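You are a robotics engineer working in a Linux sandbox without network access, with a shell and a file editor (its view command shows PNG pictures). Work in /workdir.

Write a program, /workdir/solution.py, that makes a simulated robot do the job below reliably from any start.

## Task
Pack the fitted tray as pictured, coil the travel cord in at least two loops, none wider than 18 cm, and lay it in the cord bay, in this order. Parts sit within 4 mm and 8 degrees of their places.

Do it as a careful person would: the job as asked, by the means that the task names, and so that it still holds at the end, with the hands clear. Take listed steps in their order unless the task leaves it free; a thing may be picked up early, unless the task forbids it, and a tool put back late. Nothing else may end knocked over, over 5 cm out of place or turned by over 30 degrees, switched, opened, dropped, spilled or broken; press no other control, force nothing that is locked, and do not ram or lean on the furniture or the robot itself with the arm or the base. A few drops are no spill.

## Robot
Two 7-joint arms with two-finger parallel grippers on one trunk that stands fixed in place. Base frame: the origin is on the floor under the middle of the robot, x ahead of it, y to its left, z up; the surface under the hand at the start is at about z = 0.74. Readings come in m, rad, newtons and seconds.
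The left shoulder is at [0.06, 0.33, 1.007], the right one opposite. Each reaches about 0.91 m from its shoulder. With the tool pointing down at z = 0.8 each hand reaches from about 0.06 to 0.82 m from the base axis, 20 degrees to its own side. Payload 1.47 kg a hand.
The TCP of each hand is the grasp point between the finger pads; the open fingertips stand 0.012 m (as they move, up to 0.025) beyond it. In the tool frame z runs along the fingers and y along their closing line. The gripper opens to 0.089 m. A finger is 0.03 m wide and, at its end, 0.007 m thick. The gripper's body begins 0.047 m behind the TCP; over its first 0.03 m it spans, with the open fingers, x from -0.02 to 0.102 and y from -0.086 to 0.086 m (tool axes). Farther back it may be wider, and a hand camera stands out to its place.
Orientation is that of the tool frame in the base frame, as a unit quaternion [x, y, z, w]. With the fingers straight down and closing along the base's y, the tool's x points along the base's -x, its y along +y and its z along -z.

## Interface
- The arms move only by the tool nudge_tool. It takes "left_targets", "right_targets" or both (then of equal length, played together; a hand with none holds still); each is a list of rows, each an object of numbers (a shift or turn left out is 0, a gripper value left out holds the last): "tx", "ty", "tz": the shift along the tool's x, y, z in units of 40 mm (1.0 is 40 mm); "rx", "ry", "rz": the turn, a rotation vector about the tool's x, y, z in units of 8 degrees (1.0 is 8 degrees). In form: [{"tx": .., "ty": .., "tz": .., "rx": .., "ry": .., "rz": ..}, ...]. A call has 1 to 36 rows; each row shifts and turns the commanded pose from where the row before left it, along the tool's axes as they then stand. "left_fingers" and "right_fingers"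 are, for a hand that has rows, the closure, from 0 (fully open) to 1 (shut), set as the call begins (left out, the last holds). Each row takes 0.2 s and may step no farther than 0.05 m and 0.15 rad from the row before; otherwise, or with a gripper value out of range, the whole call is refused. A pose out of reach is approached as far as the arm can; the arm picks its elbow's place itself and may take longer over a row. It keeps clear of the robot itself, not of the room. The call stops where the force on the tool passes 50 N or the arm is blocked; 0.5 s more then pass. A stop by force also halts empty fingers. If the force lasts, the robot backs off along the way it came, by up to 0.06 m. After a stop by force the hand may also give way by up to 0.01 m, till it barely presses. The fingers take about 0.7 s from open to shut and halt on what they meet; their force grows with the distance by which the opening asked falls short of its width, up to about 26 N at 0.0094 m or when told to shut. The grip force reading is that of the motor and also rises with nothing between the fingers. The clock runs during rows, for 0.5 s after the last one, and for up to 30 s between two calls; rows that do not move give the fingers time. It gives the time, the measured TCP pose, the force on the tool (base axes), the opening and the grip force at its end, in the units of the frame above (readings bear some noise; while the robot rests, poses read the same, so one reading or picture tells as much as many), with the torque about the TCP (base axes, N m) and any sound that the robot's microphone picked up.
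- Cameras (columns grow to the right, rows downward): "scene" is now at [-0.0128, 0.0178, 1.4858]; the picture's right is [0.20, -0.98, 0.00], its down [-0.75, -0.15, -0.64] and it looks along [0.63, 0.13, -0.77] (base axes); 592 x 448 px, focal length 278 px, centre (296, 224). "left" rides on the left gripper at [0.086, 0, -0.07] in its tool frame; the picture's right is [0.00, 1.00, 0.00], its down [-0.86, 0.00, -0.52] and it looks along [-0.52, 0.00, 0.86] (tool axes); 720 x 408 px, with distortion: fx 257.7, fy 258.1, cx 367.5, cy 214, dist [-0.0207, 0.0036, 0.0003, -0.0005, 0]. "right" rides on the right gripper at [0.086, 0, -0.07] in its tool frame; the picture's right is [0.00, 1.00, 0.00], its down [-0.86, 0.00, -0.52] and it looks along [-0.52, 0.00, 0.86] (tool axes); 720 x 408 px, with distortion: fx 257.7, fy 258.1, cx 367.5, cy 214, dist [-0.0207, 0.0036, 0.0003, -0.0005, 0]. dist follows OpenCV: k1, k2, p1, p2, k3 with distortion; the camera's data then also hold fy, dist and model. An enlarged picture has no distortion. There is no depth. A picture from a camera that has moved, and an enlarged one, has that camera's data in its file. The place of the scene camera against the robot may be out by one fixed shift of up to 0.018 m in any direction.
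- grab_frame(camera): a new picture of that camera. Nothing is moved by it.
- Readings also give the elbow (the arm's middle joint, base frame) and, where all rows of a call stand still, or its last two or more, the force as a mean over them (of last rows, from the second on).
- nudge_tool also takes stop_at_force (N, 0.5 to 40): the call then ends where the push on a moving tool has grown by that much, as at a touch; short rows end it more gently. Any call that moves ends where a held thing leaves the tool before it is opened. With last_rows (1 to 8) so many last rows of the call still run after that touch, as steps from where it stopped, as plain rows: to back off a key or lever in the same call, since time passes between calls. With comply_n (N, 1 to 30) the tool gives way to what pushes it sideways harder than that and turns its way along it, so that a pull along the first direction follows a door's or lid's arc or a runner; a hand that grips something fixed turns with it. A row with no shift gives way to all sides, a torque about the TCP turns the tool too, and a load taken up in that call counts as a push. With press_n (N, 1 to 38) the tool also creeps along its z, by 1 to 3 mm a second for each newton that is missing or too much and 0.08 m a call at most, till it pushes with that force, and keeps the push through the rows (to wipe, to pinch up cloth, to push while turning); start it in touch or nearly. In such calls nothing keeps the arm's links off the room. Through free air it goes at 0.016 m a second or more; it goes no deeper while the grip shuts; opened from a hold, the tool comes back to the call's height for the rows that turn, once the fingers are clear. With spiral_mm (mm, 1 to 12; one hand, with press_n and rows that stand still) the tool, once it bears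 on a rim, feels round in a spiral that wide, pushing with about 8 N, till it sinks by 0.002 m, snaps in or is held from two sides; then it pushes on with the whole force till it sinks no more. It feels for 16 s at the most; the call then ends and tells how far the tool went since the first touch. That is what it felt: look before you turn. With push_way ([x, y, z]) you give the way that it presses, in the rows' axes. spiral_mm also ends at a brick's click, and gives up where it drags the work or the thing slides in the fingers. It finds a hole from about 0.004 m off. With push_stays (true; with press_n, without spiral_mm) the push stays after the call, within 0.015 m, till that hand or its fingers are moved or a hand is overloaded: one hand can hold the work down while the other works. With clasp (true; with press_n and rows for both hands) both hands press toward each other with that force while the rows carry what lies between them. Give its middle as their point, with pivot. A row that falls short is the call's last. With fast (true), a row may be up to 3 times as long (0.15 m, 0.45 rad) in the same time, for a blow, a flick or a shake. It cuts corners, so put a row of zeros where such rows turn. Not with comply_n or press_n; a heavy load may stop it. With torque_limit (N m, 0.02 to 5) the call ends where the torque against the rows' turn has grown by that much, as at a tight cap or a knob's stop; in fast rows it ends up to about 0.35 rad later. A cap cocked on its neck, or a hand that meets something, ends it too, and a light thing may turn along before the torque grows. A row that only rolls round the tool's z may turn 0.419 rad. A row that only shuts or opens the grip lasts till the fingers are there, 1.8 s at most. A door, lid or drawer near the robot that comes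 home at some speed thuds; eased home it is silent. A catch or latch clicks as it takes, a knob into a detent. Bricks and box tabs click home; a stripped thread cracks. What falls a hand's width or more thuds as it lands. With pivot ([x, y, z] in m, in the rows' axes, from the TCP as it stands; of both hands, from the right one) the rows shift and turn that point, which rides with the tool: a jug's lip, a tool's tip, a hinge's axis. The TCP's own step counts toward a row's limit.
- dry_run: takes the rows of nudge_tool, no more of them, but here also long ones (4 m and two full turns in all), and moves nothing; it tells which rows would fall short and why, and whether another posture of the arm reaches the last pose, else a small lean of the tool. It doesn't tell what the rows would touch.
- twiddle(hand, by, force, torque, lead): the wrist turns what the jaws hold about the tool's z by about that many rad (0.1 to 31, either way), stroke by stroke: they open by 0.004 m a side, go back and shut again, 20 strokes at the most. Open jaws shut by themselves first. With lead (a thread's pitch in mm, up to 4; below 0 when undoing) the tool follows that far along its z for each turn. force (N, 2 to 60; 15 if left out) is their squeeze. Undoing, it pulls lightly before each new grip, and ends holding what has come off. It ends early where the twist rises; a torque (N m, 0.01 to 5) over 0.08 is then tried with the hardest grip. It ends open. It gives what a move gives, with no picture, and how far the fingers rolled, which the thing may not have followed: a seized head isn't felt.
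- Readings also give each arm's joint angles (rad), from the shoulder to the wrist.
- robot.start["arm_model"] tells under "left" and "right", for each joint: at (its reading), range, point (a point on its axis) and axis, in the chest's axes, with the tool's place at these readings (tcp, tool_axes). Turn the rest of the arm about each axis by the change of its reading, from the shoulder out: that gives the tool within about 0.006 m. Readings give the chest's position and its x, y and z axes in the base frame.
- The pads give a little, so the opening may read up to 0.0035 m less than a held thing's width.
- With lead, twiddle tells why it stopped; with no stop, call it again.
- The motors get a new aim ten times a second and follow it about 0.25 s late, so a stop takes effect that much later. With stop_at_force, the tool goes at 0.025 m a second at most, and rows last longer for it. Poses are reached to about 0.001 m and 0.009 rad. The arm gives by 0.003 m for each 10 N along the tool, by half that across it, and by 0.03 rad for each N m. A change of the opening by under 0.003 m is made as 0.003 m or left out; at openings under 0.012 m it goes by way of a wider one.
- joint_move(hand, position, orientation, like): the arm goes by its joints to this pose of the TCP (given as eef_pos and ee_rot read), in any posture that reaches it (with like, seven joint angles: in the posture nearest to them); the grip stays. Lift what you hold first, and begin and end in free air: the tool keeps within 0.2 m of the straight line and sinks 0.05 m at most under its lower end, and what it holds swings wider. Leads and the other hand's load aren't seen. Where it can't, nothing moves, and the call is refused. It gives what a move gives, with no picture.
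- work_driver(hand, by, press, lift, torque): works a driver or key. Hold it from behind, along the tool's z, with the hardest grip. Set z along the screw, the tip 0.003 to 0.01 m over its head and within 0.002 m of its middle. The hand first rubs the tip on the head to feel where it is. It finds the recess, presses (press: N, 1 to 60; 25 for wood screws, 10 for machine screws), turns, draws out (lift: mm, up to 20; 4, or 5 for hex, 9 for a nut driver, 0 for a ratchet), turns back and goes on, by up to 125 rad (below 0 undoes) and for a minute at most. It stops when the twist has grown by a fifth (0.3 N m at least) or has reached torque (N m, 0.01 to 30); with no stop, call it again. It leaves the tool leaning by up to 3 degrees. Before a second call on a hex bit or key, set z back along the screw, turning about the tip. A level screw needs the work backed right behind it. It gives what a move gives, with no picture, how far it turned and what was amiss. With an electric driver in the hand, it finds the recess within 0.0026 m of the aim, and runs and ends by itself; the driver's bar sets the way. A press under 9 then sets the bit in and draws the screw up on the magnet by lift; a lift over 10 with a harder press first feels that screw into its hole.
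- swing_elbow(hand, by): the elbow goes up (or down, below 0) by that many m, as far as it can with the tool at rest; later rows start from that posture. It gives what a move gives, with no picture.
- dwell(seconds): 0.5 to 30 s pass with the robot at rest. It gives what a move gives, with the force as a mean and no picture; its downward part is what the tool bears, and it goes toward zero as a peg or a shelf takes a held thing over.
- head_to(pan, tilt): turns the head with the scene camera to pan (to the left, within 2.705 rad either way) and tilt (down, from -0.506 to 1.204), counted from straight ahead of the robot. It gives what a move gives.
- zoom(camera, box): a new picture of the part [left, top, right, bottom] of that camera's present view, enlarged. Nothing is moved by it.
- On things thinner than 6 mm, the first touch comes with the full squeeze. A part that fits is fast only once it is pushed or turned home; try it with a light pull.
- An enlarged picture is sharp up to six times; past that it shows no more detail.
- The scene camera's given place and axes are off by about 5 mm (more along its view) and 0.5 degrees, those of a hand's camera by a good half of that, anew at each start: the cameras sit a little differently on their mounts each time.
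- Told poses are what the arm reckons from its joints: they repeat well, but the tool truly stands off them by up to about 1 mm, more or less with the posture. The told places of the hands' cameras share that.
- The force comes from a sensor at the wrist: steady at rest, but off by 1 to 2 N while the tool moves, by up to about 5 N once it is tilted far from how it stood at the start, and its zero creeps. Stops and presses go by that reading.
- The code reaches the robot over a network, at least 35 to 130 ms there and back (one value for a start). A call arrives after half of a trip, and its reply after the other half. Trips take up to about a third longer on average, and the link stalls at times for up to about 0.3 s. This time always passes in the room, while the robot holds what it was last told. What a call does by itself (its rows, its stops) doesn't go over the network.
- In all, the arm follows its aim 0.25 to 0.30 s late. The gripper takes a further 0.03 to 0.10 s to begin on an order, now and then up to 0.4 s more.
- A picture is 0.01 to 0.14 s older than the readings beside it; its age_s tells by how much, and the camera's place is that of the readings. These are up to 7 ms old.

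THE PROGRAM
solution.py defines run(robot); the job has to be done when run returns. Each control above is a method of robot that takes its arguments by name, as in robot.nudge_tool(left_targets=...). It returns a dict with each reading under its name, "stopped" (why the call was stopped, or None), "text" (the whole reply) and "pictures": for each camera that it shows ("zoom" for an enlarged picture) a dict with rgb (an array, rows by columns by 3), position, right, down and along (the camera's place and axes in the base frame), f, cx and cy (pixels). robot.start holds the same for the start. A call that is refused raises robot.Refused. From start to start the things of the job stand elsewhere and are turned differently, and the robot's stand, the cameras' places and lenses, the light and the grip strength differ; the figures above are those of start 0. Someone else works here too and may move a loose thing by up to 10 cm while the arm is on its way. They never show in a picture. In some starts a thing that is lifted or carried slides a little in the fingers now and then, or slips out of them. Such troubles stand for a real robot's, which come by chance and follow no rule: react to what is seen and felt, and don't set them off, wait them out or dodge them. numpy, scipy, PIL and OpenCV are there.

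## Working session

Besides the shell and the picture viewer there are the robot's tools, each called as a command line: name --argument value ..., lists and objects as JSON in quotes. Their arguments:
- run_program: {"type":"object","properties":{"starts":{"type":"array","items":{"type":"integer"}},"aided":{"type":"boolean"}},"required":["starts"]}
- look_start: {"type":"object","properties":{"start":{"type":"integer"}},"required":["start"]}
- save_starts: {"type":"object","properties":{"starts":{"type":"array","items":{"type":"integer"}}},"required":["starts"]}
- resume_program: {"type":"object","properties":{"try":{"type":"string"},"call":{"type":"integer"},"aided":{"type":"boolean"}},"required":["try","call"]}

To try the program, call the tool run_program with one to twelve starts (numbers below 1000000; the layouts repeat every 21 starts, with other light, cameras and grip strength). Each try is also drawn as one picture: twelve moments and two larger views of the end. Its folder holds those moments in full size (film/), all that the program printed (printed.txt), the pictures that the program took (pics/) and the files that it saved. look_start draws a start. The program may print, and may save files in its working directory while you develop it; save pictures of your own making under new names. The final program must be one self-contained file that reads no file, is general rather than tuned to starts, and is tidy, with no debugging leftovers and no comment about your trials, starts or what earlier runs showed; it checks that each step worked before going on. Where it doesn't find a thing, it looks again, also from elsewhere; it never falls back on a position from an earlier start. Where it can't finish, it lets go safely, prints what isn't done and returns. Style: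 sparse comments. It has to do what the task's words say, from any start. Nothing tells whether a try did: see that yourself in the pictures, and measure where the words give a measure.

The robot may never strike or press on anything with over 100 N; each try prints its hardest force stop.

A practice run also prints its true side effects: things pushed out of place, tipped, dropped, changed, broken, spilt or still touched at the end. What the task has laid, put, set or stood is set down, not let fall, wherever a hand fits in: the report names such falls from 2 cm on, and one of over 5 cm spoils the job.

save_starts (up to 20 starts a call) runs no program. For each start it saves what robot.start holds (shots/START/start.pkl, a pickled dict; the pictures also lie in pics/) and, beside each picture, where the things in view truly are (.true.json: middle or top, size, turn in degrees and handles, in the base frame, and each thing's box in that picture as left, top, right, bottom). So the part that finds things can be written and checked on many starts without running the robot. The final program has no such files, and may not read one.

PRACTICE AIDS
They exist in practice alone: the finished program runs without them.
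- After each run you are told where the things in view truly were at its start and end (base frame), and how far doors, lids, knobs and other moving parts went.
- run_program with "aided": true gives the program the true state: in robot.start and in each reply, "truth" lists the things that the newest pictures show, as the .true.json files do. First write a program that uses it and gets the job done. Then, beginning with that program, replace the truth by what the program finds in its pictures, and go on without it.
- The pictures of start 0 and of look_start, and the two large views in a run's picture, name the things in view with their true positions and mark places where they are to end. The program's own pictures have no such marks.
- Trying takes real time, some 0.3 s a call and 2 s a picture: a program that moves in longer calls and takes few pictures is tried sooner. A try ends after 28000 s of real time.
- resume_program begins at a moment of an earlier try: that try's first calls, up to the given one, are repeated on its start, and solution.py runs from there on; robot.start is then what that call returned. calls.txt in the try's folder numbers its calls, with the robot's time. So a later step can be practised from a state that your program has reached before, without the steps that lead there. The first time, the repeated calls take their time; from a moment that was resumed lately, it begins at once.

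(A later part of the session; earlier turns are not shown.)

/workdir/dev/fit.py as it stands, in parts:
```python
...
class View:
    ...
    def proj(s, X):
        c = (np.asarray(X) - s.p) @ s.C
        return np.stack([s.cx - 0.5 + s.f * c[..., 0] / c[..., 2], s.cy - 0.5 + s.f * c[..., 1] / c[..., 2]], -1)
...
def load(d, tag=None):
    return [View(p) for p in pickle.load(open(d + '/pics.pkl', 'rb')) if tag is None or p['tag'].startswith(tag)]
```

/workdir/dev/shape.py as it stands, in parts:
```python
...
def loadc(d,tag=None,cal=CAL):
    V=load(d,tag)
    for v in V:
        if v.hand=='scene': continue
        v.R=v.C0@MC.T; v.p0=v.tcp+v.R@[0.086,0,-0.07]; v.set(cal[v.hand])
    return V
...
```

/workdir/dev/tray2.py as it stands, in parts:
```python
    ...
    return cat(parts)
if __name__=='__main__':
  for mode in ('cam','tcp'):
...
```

View /tmp/a.png

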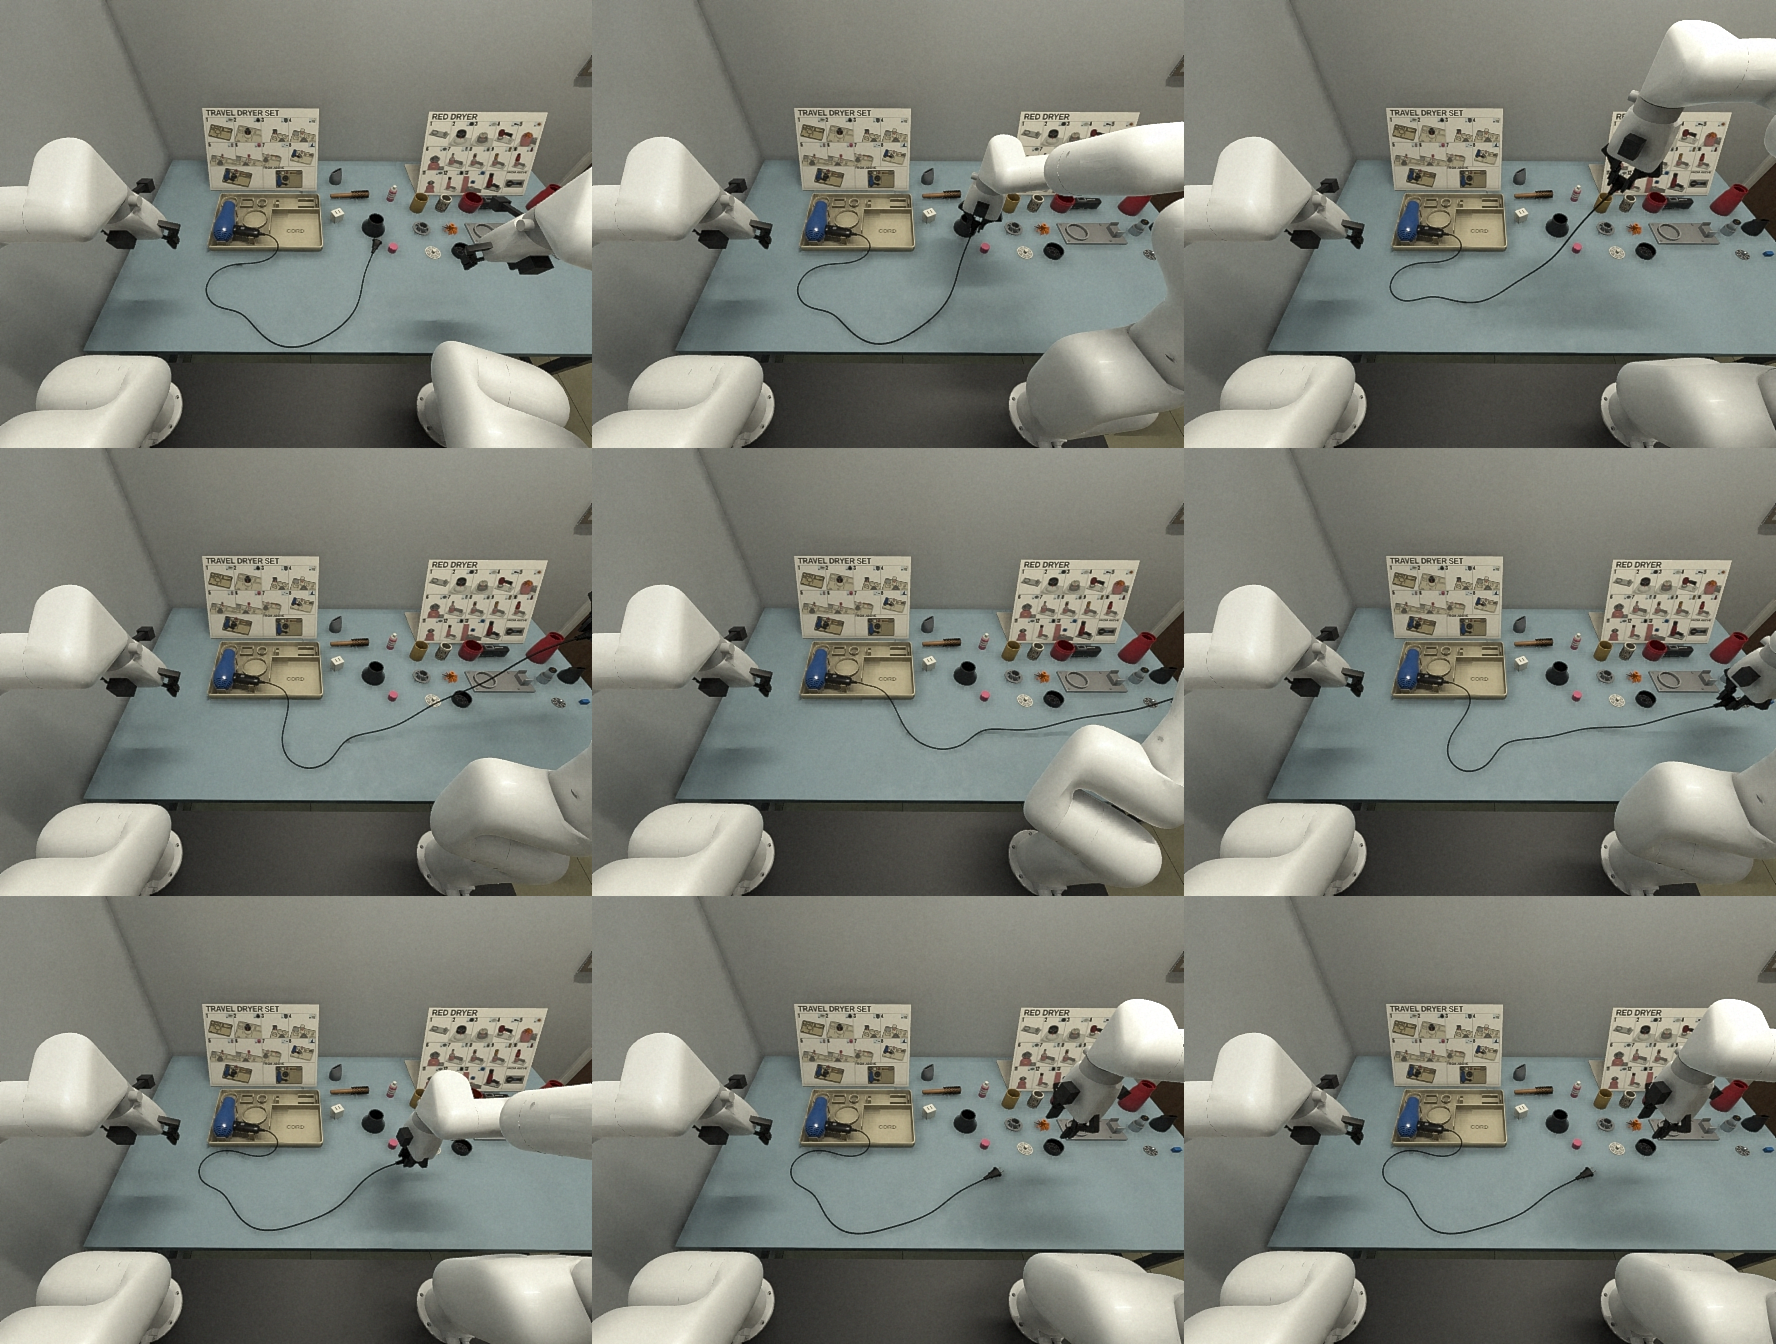

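```bash
cd /workdir
python3 -c "import mujoco;print(mujoco.__version__)"; cat > dev/rod.py <<'E'
import numpy as np, mujoco
from scipy.spatial.transform import Rotation as Rot
from scipy.ndimage import gaussian_filter1d
TRAY=np.array([0.625,0.11,0.])
HD=np.array([-np.sin(0.197),-np.cos(0.197),0]); ROOT=np.array([0.054,0,0])+0.136*HD
D0=(np.array([.653,.503,.782]),Rot.from_rotvec([.24,.14,-.022]).as_matrix())
D1=(np.array([.514,.25,.781]),np.eye(3))
def wxyz(R): return np.roll(Rot.from_matrix(R).as_quat(),1)
def rest(N):
    W=np.load('/workdir/dev/cord0.npy'); r=D0[0]+D0[1]@ROOT
    P=np.c_[W,np.full(len(W),0.7425)]; s=np.arange(len(P))*.01
    P[:,:2]+=(r[:2]-P[0,:2])*np.exp(-s/.03)[:,None]; P[:,2]+=(r[2]-.7425)*np.exp(-s/.02)+.0035*np.exp(-(1.1-s)/.03)
    Q=np.r_[2*P[0]-P[8:0:-1],P,2*P[-1]-P[-2:-10:-1]]; P=gaussian_filter1d(Q,0.8,axis=0)[8:-8]
    c=np.r_[0,np.cumsum(np.linalg.norm(np.diff(P,axis=0),axis=1))]; u=np.linspace(0,c[-1],N+1)
    return np.c_[[np.interp(u,c,P[:,k]) for k in range(3)]].T
def f(v): return ' '.join(f'{x:.6g}' for x in np.ravel(v))
class Rod:
    def __init__(s,Lg=0.12,gj=0.8,mu=0.5,mplug=0.02,N=44,rho=0.03,dt=0.002,tau=0.03,mutray=None,hand=True,floss=0):
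        s.N=N; s.dt=dt; P=rest(N); l=np.linalg.norm(P[1]-P[0]); s.l=l; EI=rho*9.81*Lg**3; k=EI/l; mutray=mutray or mu
        Fs=[]
        for i in range(N+1):
            t=(P[i+1]-P[i]) if i<N else np.array([0,-1,0.055]); t=t/np.linalg.norm(t); y=np.cross([0,0,1],t); y/=np.linalg.norm(y); Fs.append(np.array([t,y,np.cross(t,y)]).T)
        body=''; pp,pR=D0
        arm=k*dt*dt*1.0
        for i in range(N+1):
            body+=f'<body name="c{i}" pos="{f(pR.T@(P[i]-pp))}" quat="{f(wxyz(pR.T@Fs[i]))}">'; pp,pR=P[i],Fs[i]
            m=2 if i in(0,N) else 1
            for ax,kk in (('0 1 0',k*m),('0 0 1',k*m),('1 0 0',k*gj*m)):
                body+=f'<joint type="hinge" axis="{ax}" stiffness="{kk}" damping="{kk*tau}" armature="{arm}"/>'
            if i<N: body+=f'<geom type="capsule" fromto="0 0 0 {np.linalg.norm(P[i+1]-P[i])} 0 0" size="0.0025" mass="{rho*l}" friction="{mu}" {"contype=\'0\' conaffinity=\'0\'" if i==0 else ""}/>'
            else: body+=f'<geom type="capsule" fromto="0.005 0 0 0.02 0 0" size="0.006" mass="{mplug*.2}" friction="{mu}"/><geom type="box" pos="0.037 0 0" size="0.015 0.015 0.0085" mass="{mplug*.75}" friction="{mu}"/><geom type="box" pos="0.06 0 0" size="0.008 0.007 0.003" mass="{mplug*.05}" friction="{mu}"/>'
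        body+='</body>'*(N+1)
        def box(x0,x1,y0,y1,z1): return f'<geom type="box" pos="{f(TRAY+[(x0+x1)/2,(y0+y1)/2,.72+(z1+.02)/2])}" size="{f([(x1-x0)/2,(y1-y0)/2,(z1+.02)/2])}" friction="{mutray}" contype="0"/>'
        tray=box(-.125,.125,-.188,.188,.005)+box(-.125,-.121,-.188,.188,.029)+box(.121,.125,-.188,.188,.029)+box(-.125,.125,-.188,-.184,.029)+box(.043,.047,-.188,-.008,.029)+box(-.055,.047,-.012,-.008,.029)+box(-.098,-.052,.034,.05,.043)
        for c,r,h in (((.01,.048),.04,.03),((.01,.048),.025,.061),((.09,.028),.014,.079)):
            tray+=f'<geom type="cylinder" pos="{f(TRAY+[*c,.74+h/2])}" size="{r} {h/2}" friction="{mu}" contype="0"/>'
        tray+=f'<geom type="capsule" fromto="{f(TRAY+[.086,-.11,.761])} {f(TRAY+[.086,-.16,.761])}" size="0.016" friction="{mu}" contype="0"/>'
        tray+=f'<geom type="box" pos="0.888 0.14 0.873" euler="0 40 0" size="0.003 0.19 0.172" friction="{mu}" contype="0"/>'
        h0=np.array([.054,0,0])
        hands=''.join(f'''<body name="{h}" mocap="true" pos="0 {y} 2">
<geom type="box" pos="0 0 -0.085" size="0.025 0.05 0.04" contype="0" conaffinity="{int(hand)}" friction="{mu}"/><geom type="box" pos="0.086 0 -0.08" size="0.015 0.02 0.015" contype="0" conaffinity="{int(hand)}" friction="{mu}"/></body>
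<body name="{h}a" mocap="true" pos="0 {y} 2.5"><geom type="box" pos="0 0 -0.012" size="0.015 0.0035 0.036" contype="0" conaffinity="2" friction="{mu}"/></body>
<body name="{h}b" mocap="true" pos="0 {y} 3"><geom type="box" pos="0 0 -0.012" size="0.015 0.0035 0.036" contype="0" conaffinity="2" friction="{mu}"/></body>''' for h,y in (('right',-1),('left',1)))
        xml=f'''<mujoco><option timestep="{dt}" integrator="implicitfast" cone="elliptic" impratio="3" iterations="20" jacobian="dense" solver="Newton" tolerance="1e-6"/>
<default><geom solref="0.005 1" solimp="0.95 0.99 0.001"/></default><worldbody><geom type="plane" pos="0 0 0.74" size="2 2 1" friction="{mu}" contype="0"/>{tray}
<body name="dryer" mocap="true" pos="{f(D0[0])}" quat="{f(wxyz(D0[1]))}"><geom type="capsule" fromto="{f(h0)} {f(h0+.105*HD)}" size="0.015" contype="0" friction="{mu}"/><geom type="capsule" fromto="0.036 0 0 0.1 0 0" size="0.035" contype="0" friction="{mu}"/>{body}</body>{hands}</worldbody>
<equality><weld name="right" body1="right" body2="c{N}" active="false" solref="0.005 1" solimp="0.99 0.999 0.001" torquescale="0.3"/><weld name="left" body1="left" body2="c{N}" active="false" solref="0.005 1" solimp="0.99 0.999 0.001" torquescale="0.3"/></equality></mujoco>'''
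        s.m=mujoco.MjModel.from_xml_string(xml); s.d=mujoco.MjData(s.m); s.ids=[s.m.body(f'c{i}').id for i in range(N+1)]
        for i in range(N): s.m.geom_contype[s.m.body_geomadr[s.ids[i]]]*=3
        s.mid={n:s.m.body(n).mocapid[0] for n in ('dryer','right','left','righta','rightb','lefta','leftb')}; s.gap={'left':0.027,'right':0.027}
        mujoco.mj_forward(s.m,s.d); s.log=[]
    def nodes(s): return s.d.xpos[s.ids].copy()
    def frame(s,i=-1): return s.d.xpos[s.ids[i]].copy(),s.d.xmat[s.ids[i]].reshape(3,3).copy()
    def pose(s,n): return s.d.mocap_pos[s.mid[n]].copy(),Rot.from_quat(np.roll(s.d.mocap_quat[s.mid[n]],-1)).as_matrix()
    def put(s,n,p,R):
        q=wxyz(R); s.d.mocap_pos[s.mid[n]]=p; s.d.mocap_quat[s.mid[n]]=q
        if n!='dryer':
            for k,g in (('a',1),('b',-1)): s.d.mocap_pos[s.mid[n+k]]=p+R[:,1]*g*(s.gap[n]/2+.0035); s.d.mocap_quat[s.mid[n+k]]=q
    def grip(s,h,i=-1,rel=None):
        p,R=s.pose(h); q,Q=s.frame(i); e=s.m.equality(h).id; s.m.eq_obj2id[e]=s.ids[i]
        a,B=rel if rel is not None else (R.T@(q-p),R.T@Q)
        s.m.eq_data[e,:3]=0; s.m.eq_data[e,3:6]=a; s.m.eq_data[e,6:10]=wxyz(B); s.d.eq_active[e]=1
    def release(s,h): s.d.eq_active[s.m.equality(h).id]=0
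    def wait(s,T): mujoco.mj_step(s.m,s.d,max(1,int(round(T/s.dt))))
    def path(s,n,ps,Rs,T,sub=5):
        """n may be a name; ps, Rs are way points, T seconds in all"""
        p0,R0=s.pose(n); ps=np.r_[[p0],ps]; qs=np.array([wxyz(R) for R in [R0,*Rs]])
        for i in range(1,len(qs)):
            if qs[i]@qs[i-1]<0: qs[i]*=-1
        K=max(1,int(T/s.dt/sub)); u=np.arange(1,K+1)/K*(len(ps)-1); g=np.arange(len(ps))
        P=np.c_[[np.interp(u,g,ps[:,k]) for k in range(3)]].T; Q=np.c_[[np.interp(u,g,qs[:,k]) for k in range(4)]].T; Q/=np.linalg.norm(Q,axis=1)[:,None]
        Y=Rot.from_quat(np.roll(Q,-1,1)).apply([0,1,0])
        for p,q,y in zip(P,Q,Y):
            s.d.mocap_pos[s.mid[n]]=p; s.d.mocap_quat[s.mid[n]]=q
            if n!='dryer':
                for k,g in (('a',1),('b',-1)): s.d.mocap_pos[s.mid[n+k]]=p+y*g*(s.gap[n]/2+.0035); s.d.mocap_quat[s.mid[n+k]]=q
            mujoco.mj_step(s.m,s.d,sub)
    def move(s,n,p,R,speed=0.2,rest=0.4):
        p0,R0=s.pose(n); rv=Rot.from_matrix(R0.T@R).as_rotvec(); T=max(np.linalg.norm(p-p0)/speed,np.linalg.norm(rv)/(speed*3.3),0.2)
        u=np.arange(1,9)/8; s.path(n,[p0+(p-p0)*x for x in u],[R0@Rot.from_rotvec(rv*x).as_matrix() for x in u],T)
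        if rest: s.wait(rest)
    def save(s): return [a.copy() for a in (s.d.qpos,s.d.qvel,s.d.mocap_pos,s.d.mocap_quat,s.d.eq_active,s.m.eq_data,s.m.eq_obj2id)]
    def restore(s,st):
        for a,b in zip((s.d.qpos,s.d.qvel,s.d.mocap_pos,s.d.mocap_quat,s.d.eq_active,s.m.eq_data,s.m.eq_obj2id),st): a[:]=b
        mujoco.mj_forward(s.m,s.d)
def aim(yaw=0.0,pitch=0.0,roll=0.0): return Rot.from_euler('ZYZ',[yaw,-pitch,roll]).as_matrix()@np.diag([1.,-1.,-1.])
GD=np.array([HD,np.cross([0,0,-1],HD),[0,0,-1]]).T; gD=np.array([0.054,0,0.008])+0.058*HD
def carry(r,p,R,speed=.15): Rd=R@GD.T; r.move('dryer',np.array(p)-Rd@gD,Rd,speed)
def replay(r):
    out={}; r.wait(.3); p=D0[0]+D0[1]@gD; place=D1[0]+gD
    carry(r,p+[0,-.01,.1],D0[1]@GD,.1); carry(r,[.5,.38,.88],GD); out['a']=r.nodes()
    carry(r,[.38,.3,.86],GD); carry(r,[.38,.05,.86],GD); out['b']=r.nodes()
    carry(r,place+[0,-.03,.07],GD); carry(r,place+[0,0,.05],GD); out['c']=r.nodes(); carry(r,place,GD,.05); r.wait(.5); out['0']=r.nodes()
    a=np.radians(-26); R=aim(a); c=np.array([.527,-.256,.748]); d=np.array([np.cos(a),np.sin(a),0]); p=c-.006*d+[0,0,.018]
    F=Rot.from_euler('ZY',[a,-.09]).as_matrix(); rel=(R.T@(c-.0345*F[:,0]-p),R.T@F)
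    q,Q=r.frame(); R1=Q@rel[1].T; r.put('right',q-R1@rel[0],R1); r.grip('right',rel=rel); r.move('right',p,R)
    for k,(q,Q) in enumerate(((p+[0,0,.1],R),([.45,-.3,1.1],aim(-.8)),([.45,-.65,1.1],aim(-1.4)),([.4,-.85,1.],aim(-1.4)),([.4,-.65,.9],aim(-1.4)),([.4,-.3,.85],aim(-1.4)),([.4,-.3,.768],aim(-1.4)))):
        r.move('right',np.array(q),Q,rest=.8); out[str(k+1)]=r.nodes()
    return out
E
cat > dev/rodcal.py <<'E'
from rod import *; from shape import *; import time,sys
V=[v for v in loadc('runs/007_start0')+loadc('runs/008_start0') if v.hand=='scene' and v.tag!='8']
for v in V:
    g=v.rgb.mean(2).astype(np.float32); bh=cv2.morphologyEx(cv2.GaussianBlur(g,(0,0),.6),cv2.MORPH_BLACKHAT,np.ones((7,7),np.uint8))
    v.dt=cv2.distanceTransform((~((bh>28)&(g<95))).astype(np.uint8),cv2.DIST_L2,3)/v.f*900
def err(out): return [np.minimum(map_coordinates(v.dt,v.proj(out[v.tag]).T[::-1],order=1,cval=0),50).mean() for v in V]
def one(kw):
    t=time.time(); out=replay(Rod(**kw)); e=err(out); print(kw,np.round(e),np.mean(e).round(1),round(time.time()-t),'s',flush=True); return out
if __name__=='__main__':
    from multiprocessing import Pool
    with Pool(2) as p: p.map(one,[dict(Lg=L,mu=m) for L in (.08,.11,.14,.18) for m in (.3,.7)])
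E
export OMP_NUM_THREADS=1 OPENBLAS_NUM_THREADS=1; python3 dev/rodcal.py
```

```text
3.10.0
{'Lg': 0.08, 'mu': 0.7} [30.  8. 24. 33. 29. 10. 18. 16. 29. 33. 31.] 23.7 107 s
{'Lg': 0.08, 'mu': 0.3} [30.  8. 23. 33. 25.  8. 21. 16. 20. 27. 37.] 22.6 146 s
{'Lg': 0.11, 'mu': 0.3} [32.  8. 23. 32. 20. 16. 16.  9. 15. 31. 32.] 21.2 102 s
{'Lg': 0.11, 'mu': 0.7} [29.  8. 24. 33. 25.  8. 15.  9. 23. 27. 34.] 21.4 81 s
{'Lg': 0.14, 'mu': 0.7} [29.  8. 24. 33. 21. 17.  5.  5. 20. 29. 33.] 20.2 57 s
{'Lg': 0.14, 'mu': 0.3} [30.  8. 24. 33. 18. 17.  6.  7.  7.  6.  9.] 14.9 84 s
{'Lg': 0.18, 'mu': 0.3} [36.  8. 22. 31. 19. 18. 13. 12. 12.  9. 12.] 17.5 38 s
{'Lg': 0.18, 'mu': 0.7} [31.  8. 24. 32. 15. 18. 14. 12.  6.  4.  7.] 15.4 32 s
```

```bash
cd /workdir && ls -la && ls dev runs && cat dev/base.py
```

```text
total 44
drwxr-xr-x  7 agent agent 4096 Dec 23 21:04 .
drwxr-xr-x 22 root  root  4096 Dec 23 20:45 ..
drwxr-xr-x  2 agent agent 4096 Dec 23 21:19 dev
drwxr-xr-x  2 agent agent 4096 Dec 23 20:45 pics
drwxr-xr-x  9 agent agent 4096 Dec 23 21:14 runs
drwxr-xr-x 22 agent agent 4096 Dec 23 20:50 shots
-rw-r--r--  1 agent agent 7757 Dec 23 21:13 solution.py
drwxr-xr-x  3 agent agent 4096 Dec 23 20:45 start0
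-rw-r--r--  1 agent agent  723 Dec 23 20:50 tab.py
dev:
P1.pkl
P2cam.pkl
P2tcp.pkl
P3avgavg.pkl
P3camcam.pkl
P3camtcp.pkl
P3tcpcam.pkl
P3tcptcp.pkl
base.py
cord0.npy
cordlen.py
fit.py
kin.py
mont.py
parts1.py
parts2.py
rod.py
rodcal.py
shape.py
tray1.py
tray2.py
tray3.py

runs:
002_start1
003_start0
004_start0
005_start0
006_start0
007_start0
008_start0
import numpy as np, cv2, pickle
from scipy.spatial.transform import Rotation as Rot

def aim(yaw=0.0, pitch=0.0, roll=0.0):
    """tool leaning forward by pitch toward heading yaw, camera on the far side when roll is 0"""
    return Rot.from_euler('ZYZ', [yaw, -pitch, roll]).as_matrix() @ np.diag([1., -1., -1.])

class Chain:
    def __init__(s, start, h):
        g = 1 if h == 'left' else -1; y = 0.33 * g; c = np.zeros(3)
        m = dict(at=[0] * 7, range=[[-3.05433, 3.05433], [-2.02458, 2.05949], [-3.05433, 3.05433], [-0.05236, 3.15905], [-3.05433, 3.05433], [-1.65806, 3.10669], [-3.05433, 3.05433]],
                 point=[[.06, y, 1.007], [.06, y, 1.007], [.06, y, 1.3], [.1125, y, 1.3], [.035, y, 1.6425], [.035, y, 1.6425], [-.041, y, 1.7395]],
                 axis=[[0, 0, -g], [0, 1., 0]] * 3 + [[0, 0, -g]], tcp=[-.041, y, 1.8893], tool_axes=np.diag([-1., -1, 1]))
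        s.at = np.array(m['at']); s.lo, s.hi = np.array(m['range']).T
        s.pt = np.array(m['point']) + c; s.ax = np.array(m['axis']); s.ax /= np.linalg.norm(s.ax, axis=1)[:, None]
        s.tcp = np.array(m['tcp']) + c; s.R = Rot.from_matrix(np.array(m['tool_axes']).T).as_matrix()
        s.K = np.array([np.cross(np.eye(3), a) for a in s.ax]); s.sign = np.sign(s.ax[0, 2])
    def fk(s, q):
        q = np.atleast_2d(q); n = len(q)
        R = np.tile(np.eye(3), (n, 1, 1)); t = np.zeros((n, 3)); P = np.zeros((n, 7, 3)); A = np.zeros((n, 7, 3))
        for i in range(7):
            P[:, i] = R @ s.pt[i] + t; A[:, i] = R @ s.ax[i]
            d = (q[:, i] - s.at[i])[:, None, None]
            R = R @ (np.eye(3) + np.sin(d) * s.K[i] + (1 - np.cos(d)) * (s.K[i] @ s.K[i]))
            t = P[:, i] - R @ s.pt[i]
        return R @ s.tcp + t, R @ s.R, P, A
    def ik(s, p, R, q=None, iters=60):
        p = np.atleast_2d(p); R = R.reshape(-1, 3, 3); n = len(p)
        if q is None:
            d = p - s.pt[0]; head = np.arctan2(d[:, 1], d[:, 0])
            q = np.tile([0, 0.3, 0, 1.5, 0, 1.3, 0.], (n, 1)); q[:, 0] = s.sign * head
            _, R0, _, A = s.fk(q)
            q[:, 6] = np.arctan2(np.einsum('ni,ni->n', np.cross(R0[:, :, 0], R[:, :, 0]), A[:, 6]), np.einsum('ni,ni->n', R0[:, :, 0], R[:, :, 0]))
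        q = np.array(np.broadcast_to(q, (n, 7)))
        for it in range(iters):
            t, Q, P, A = s.fk(q)
            e = np.c_[p - t, 0.3 * Rot.from_matrix(R @ Q.transpose(0, 2, 1)).as_rotvec()]
            J = np.concatenate([np.cross(A, t[:, None] - P), 0.3 * A], 2).transpose(0, 2, 1)
            z = np.zeros((n, 7)); z[:, 2] = -0.3 * q[:, 2] * (it < iters - 8)
            w = np.linalg.solve(J @ J.transpose(0, 2, 1) + 4e-4 * np.eye(6), (e - np.einsum('nij,nj->ni', J, z))[..., None])
            dq = z + (J.transpose(0, 2, 1) @ w)[..., 0]
            dq *= np.minimum(1, 0.4 / (np.abs(dq).max(1) + 1e-9))[:, None]
            q = np.clip(q + dq, s.lo + 0.05, s.hi - 0.05)
        return q, np.linalg.norm(e, axis=1)

class Bot:
    def __init__(s, robot):
        s.r = robot; s.last = robot.start; s.n = 0; s.pics = []
        s.ch = {h: Chain(robot.start, h) for h in ('left', 'right')}
    def pose(s, h):
        return np.array(s.last[h+'_eef_pos']), Rot.from_quat(s.last[h+'_ee_rot']).as_matrix()
    def rows(s, p, R, q, Q, step=0.04, turn=0.13, n=None):
        rv = Rot.from_matrix(R.T @ Q).as_rotvec()
        n = n or max(1, int(np.ceil(max(np.linalg.norm(q-p)/step, np.linalg.norm(rv)/turn))))
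        out = []
        for i in range(n):
            Ri = R @ Rot.from_rotvec(rv*i/n).as_matrix()
            d = Ri.T @ (q-p)/n/0.04; w = np.degrees(rv/n)/8
            out.append(dict(tx=d[0], ty=d[1], tz=d[2], rx=w[0], ry=w[1], rz=w[2]))
        return [{k: float(v) for k, v in r.items()} for r in out]
    def report(s, h, q, Q):
        p, R = s.pose(h)
        print(h, 'to', np.round(q,3), 'err mm', np.round((p-q)*1000,1), 'deg', np.round(np.degrees(Rot.from_matrix(R.T@Q).magnitude()),2), s.last['stopped'], 't', s.last['time'], np.round(s.last[h+'_joint angles'],2))
    def move(s, h, q, Q=None, fingers=None, step=0.04, **kw):
        p, R = s.pose(h); q = np.array(q, float)
        Q = R if Q is None else Q
        rows = s.rows(p, R, q, Q, step)
        for i in range(0, len(rows), 36):
            a = {h+'_targets': rows[i:i+36]}
            if fingers is not None: a[h+'_fingers'] = fingers
            s.last = s.r.nudge_tool(**a, **kw)
            if s.last['stopped']: break
        s.report(h, q, Q)
        return s.last
    def jump(s, h, p, R):
        p = np.array(p, float)
        q, e = s.ch[h].ik(p, R)
        if e[0] > 0.002: print('no ik', h, p, e); return False
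        try:
            s.last = s.r.joint_move(hand=h, position=[float(v) for v in p], orientation=[float(v) for v in Rot.from_matrix(R).as_quat()], like=[float(v) for v in q[0]])
        except s.r.Refused as x:
            print('refused', x); return False
        s.report(h, p, R); return True
    def fingers(s, h, c):
        s.last = s.r.nudge_tool(**{h+'_targets': [{}], h+'_fingers': c})
        print(h, 'gap', s.last[h+'_finger_gap'], 'force', s.last[h+'_gripper_force'], 't', s.last['time'])
    def snap(s, h, tag, box=None):
        r = s.r.zoom(camera=h, box=[int(v) for v in box]) if box is not None else s.r.grab_frame(camera=h)
        pic = dict(r['pictures']['zoom' if box is not None else h])
        pic['tag'] = tag; pic['hand'] = h; pic['box'] = box
        if h != 'scene': pic['tcp'], pic['R'] = s.pose(h); pic['gap'] = s.last[h+'_finger_gap']
        s.pics.append(pic); return pic
    def close_up(s, h, tag, point, size):
        p, R = s.pose(h)
        c = R.T @ (np.array(point) - p) - [0.086, 0, -0.07]
        z = c @ [-0.516, 0, 0.8565]; u = 367.5 + 257.7 * c[1] / z; v = 214 + 258.1 * (c @ [-0.8565, 0, -0.516]) / z
        hh = np.clip(257.7 * size / z / 2, 34, 204); w = hh * 720 / 408
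        u = np.clip(u, w, 720 - w); v = np.clip(v, hh, 408 - hh)
        return s.snap(h, tag, [u - w, v - hh, u + w, v + hh])
    def dump(s):
        pickle.dump(s.pics, open('pics.pkl', 'wb'))
def truth(robot):
    return {t['name']: t for t in robot.start['truth']}

def here(robot):
    robot.start.update({k: v for k, v in robot.dwell(seconds=0.5).items() if k != 'pictures'})
```

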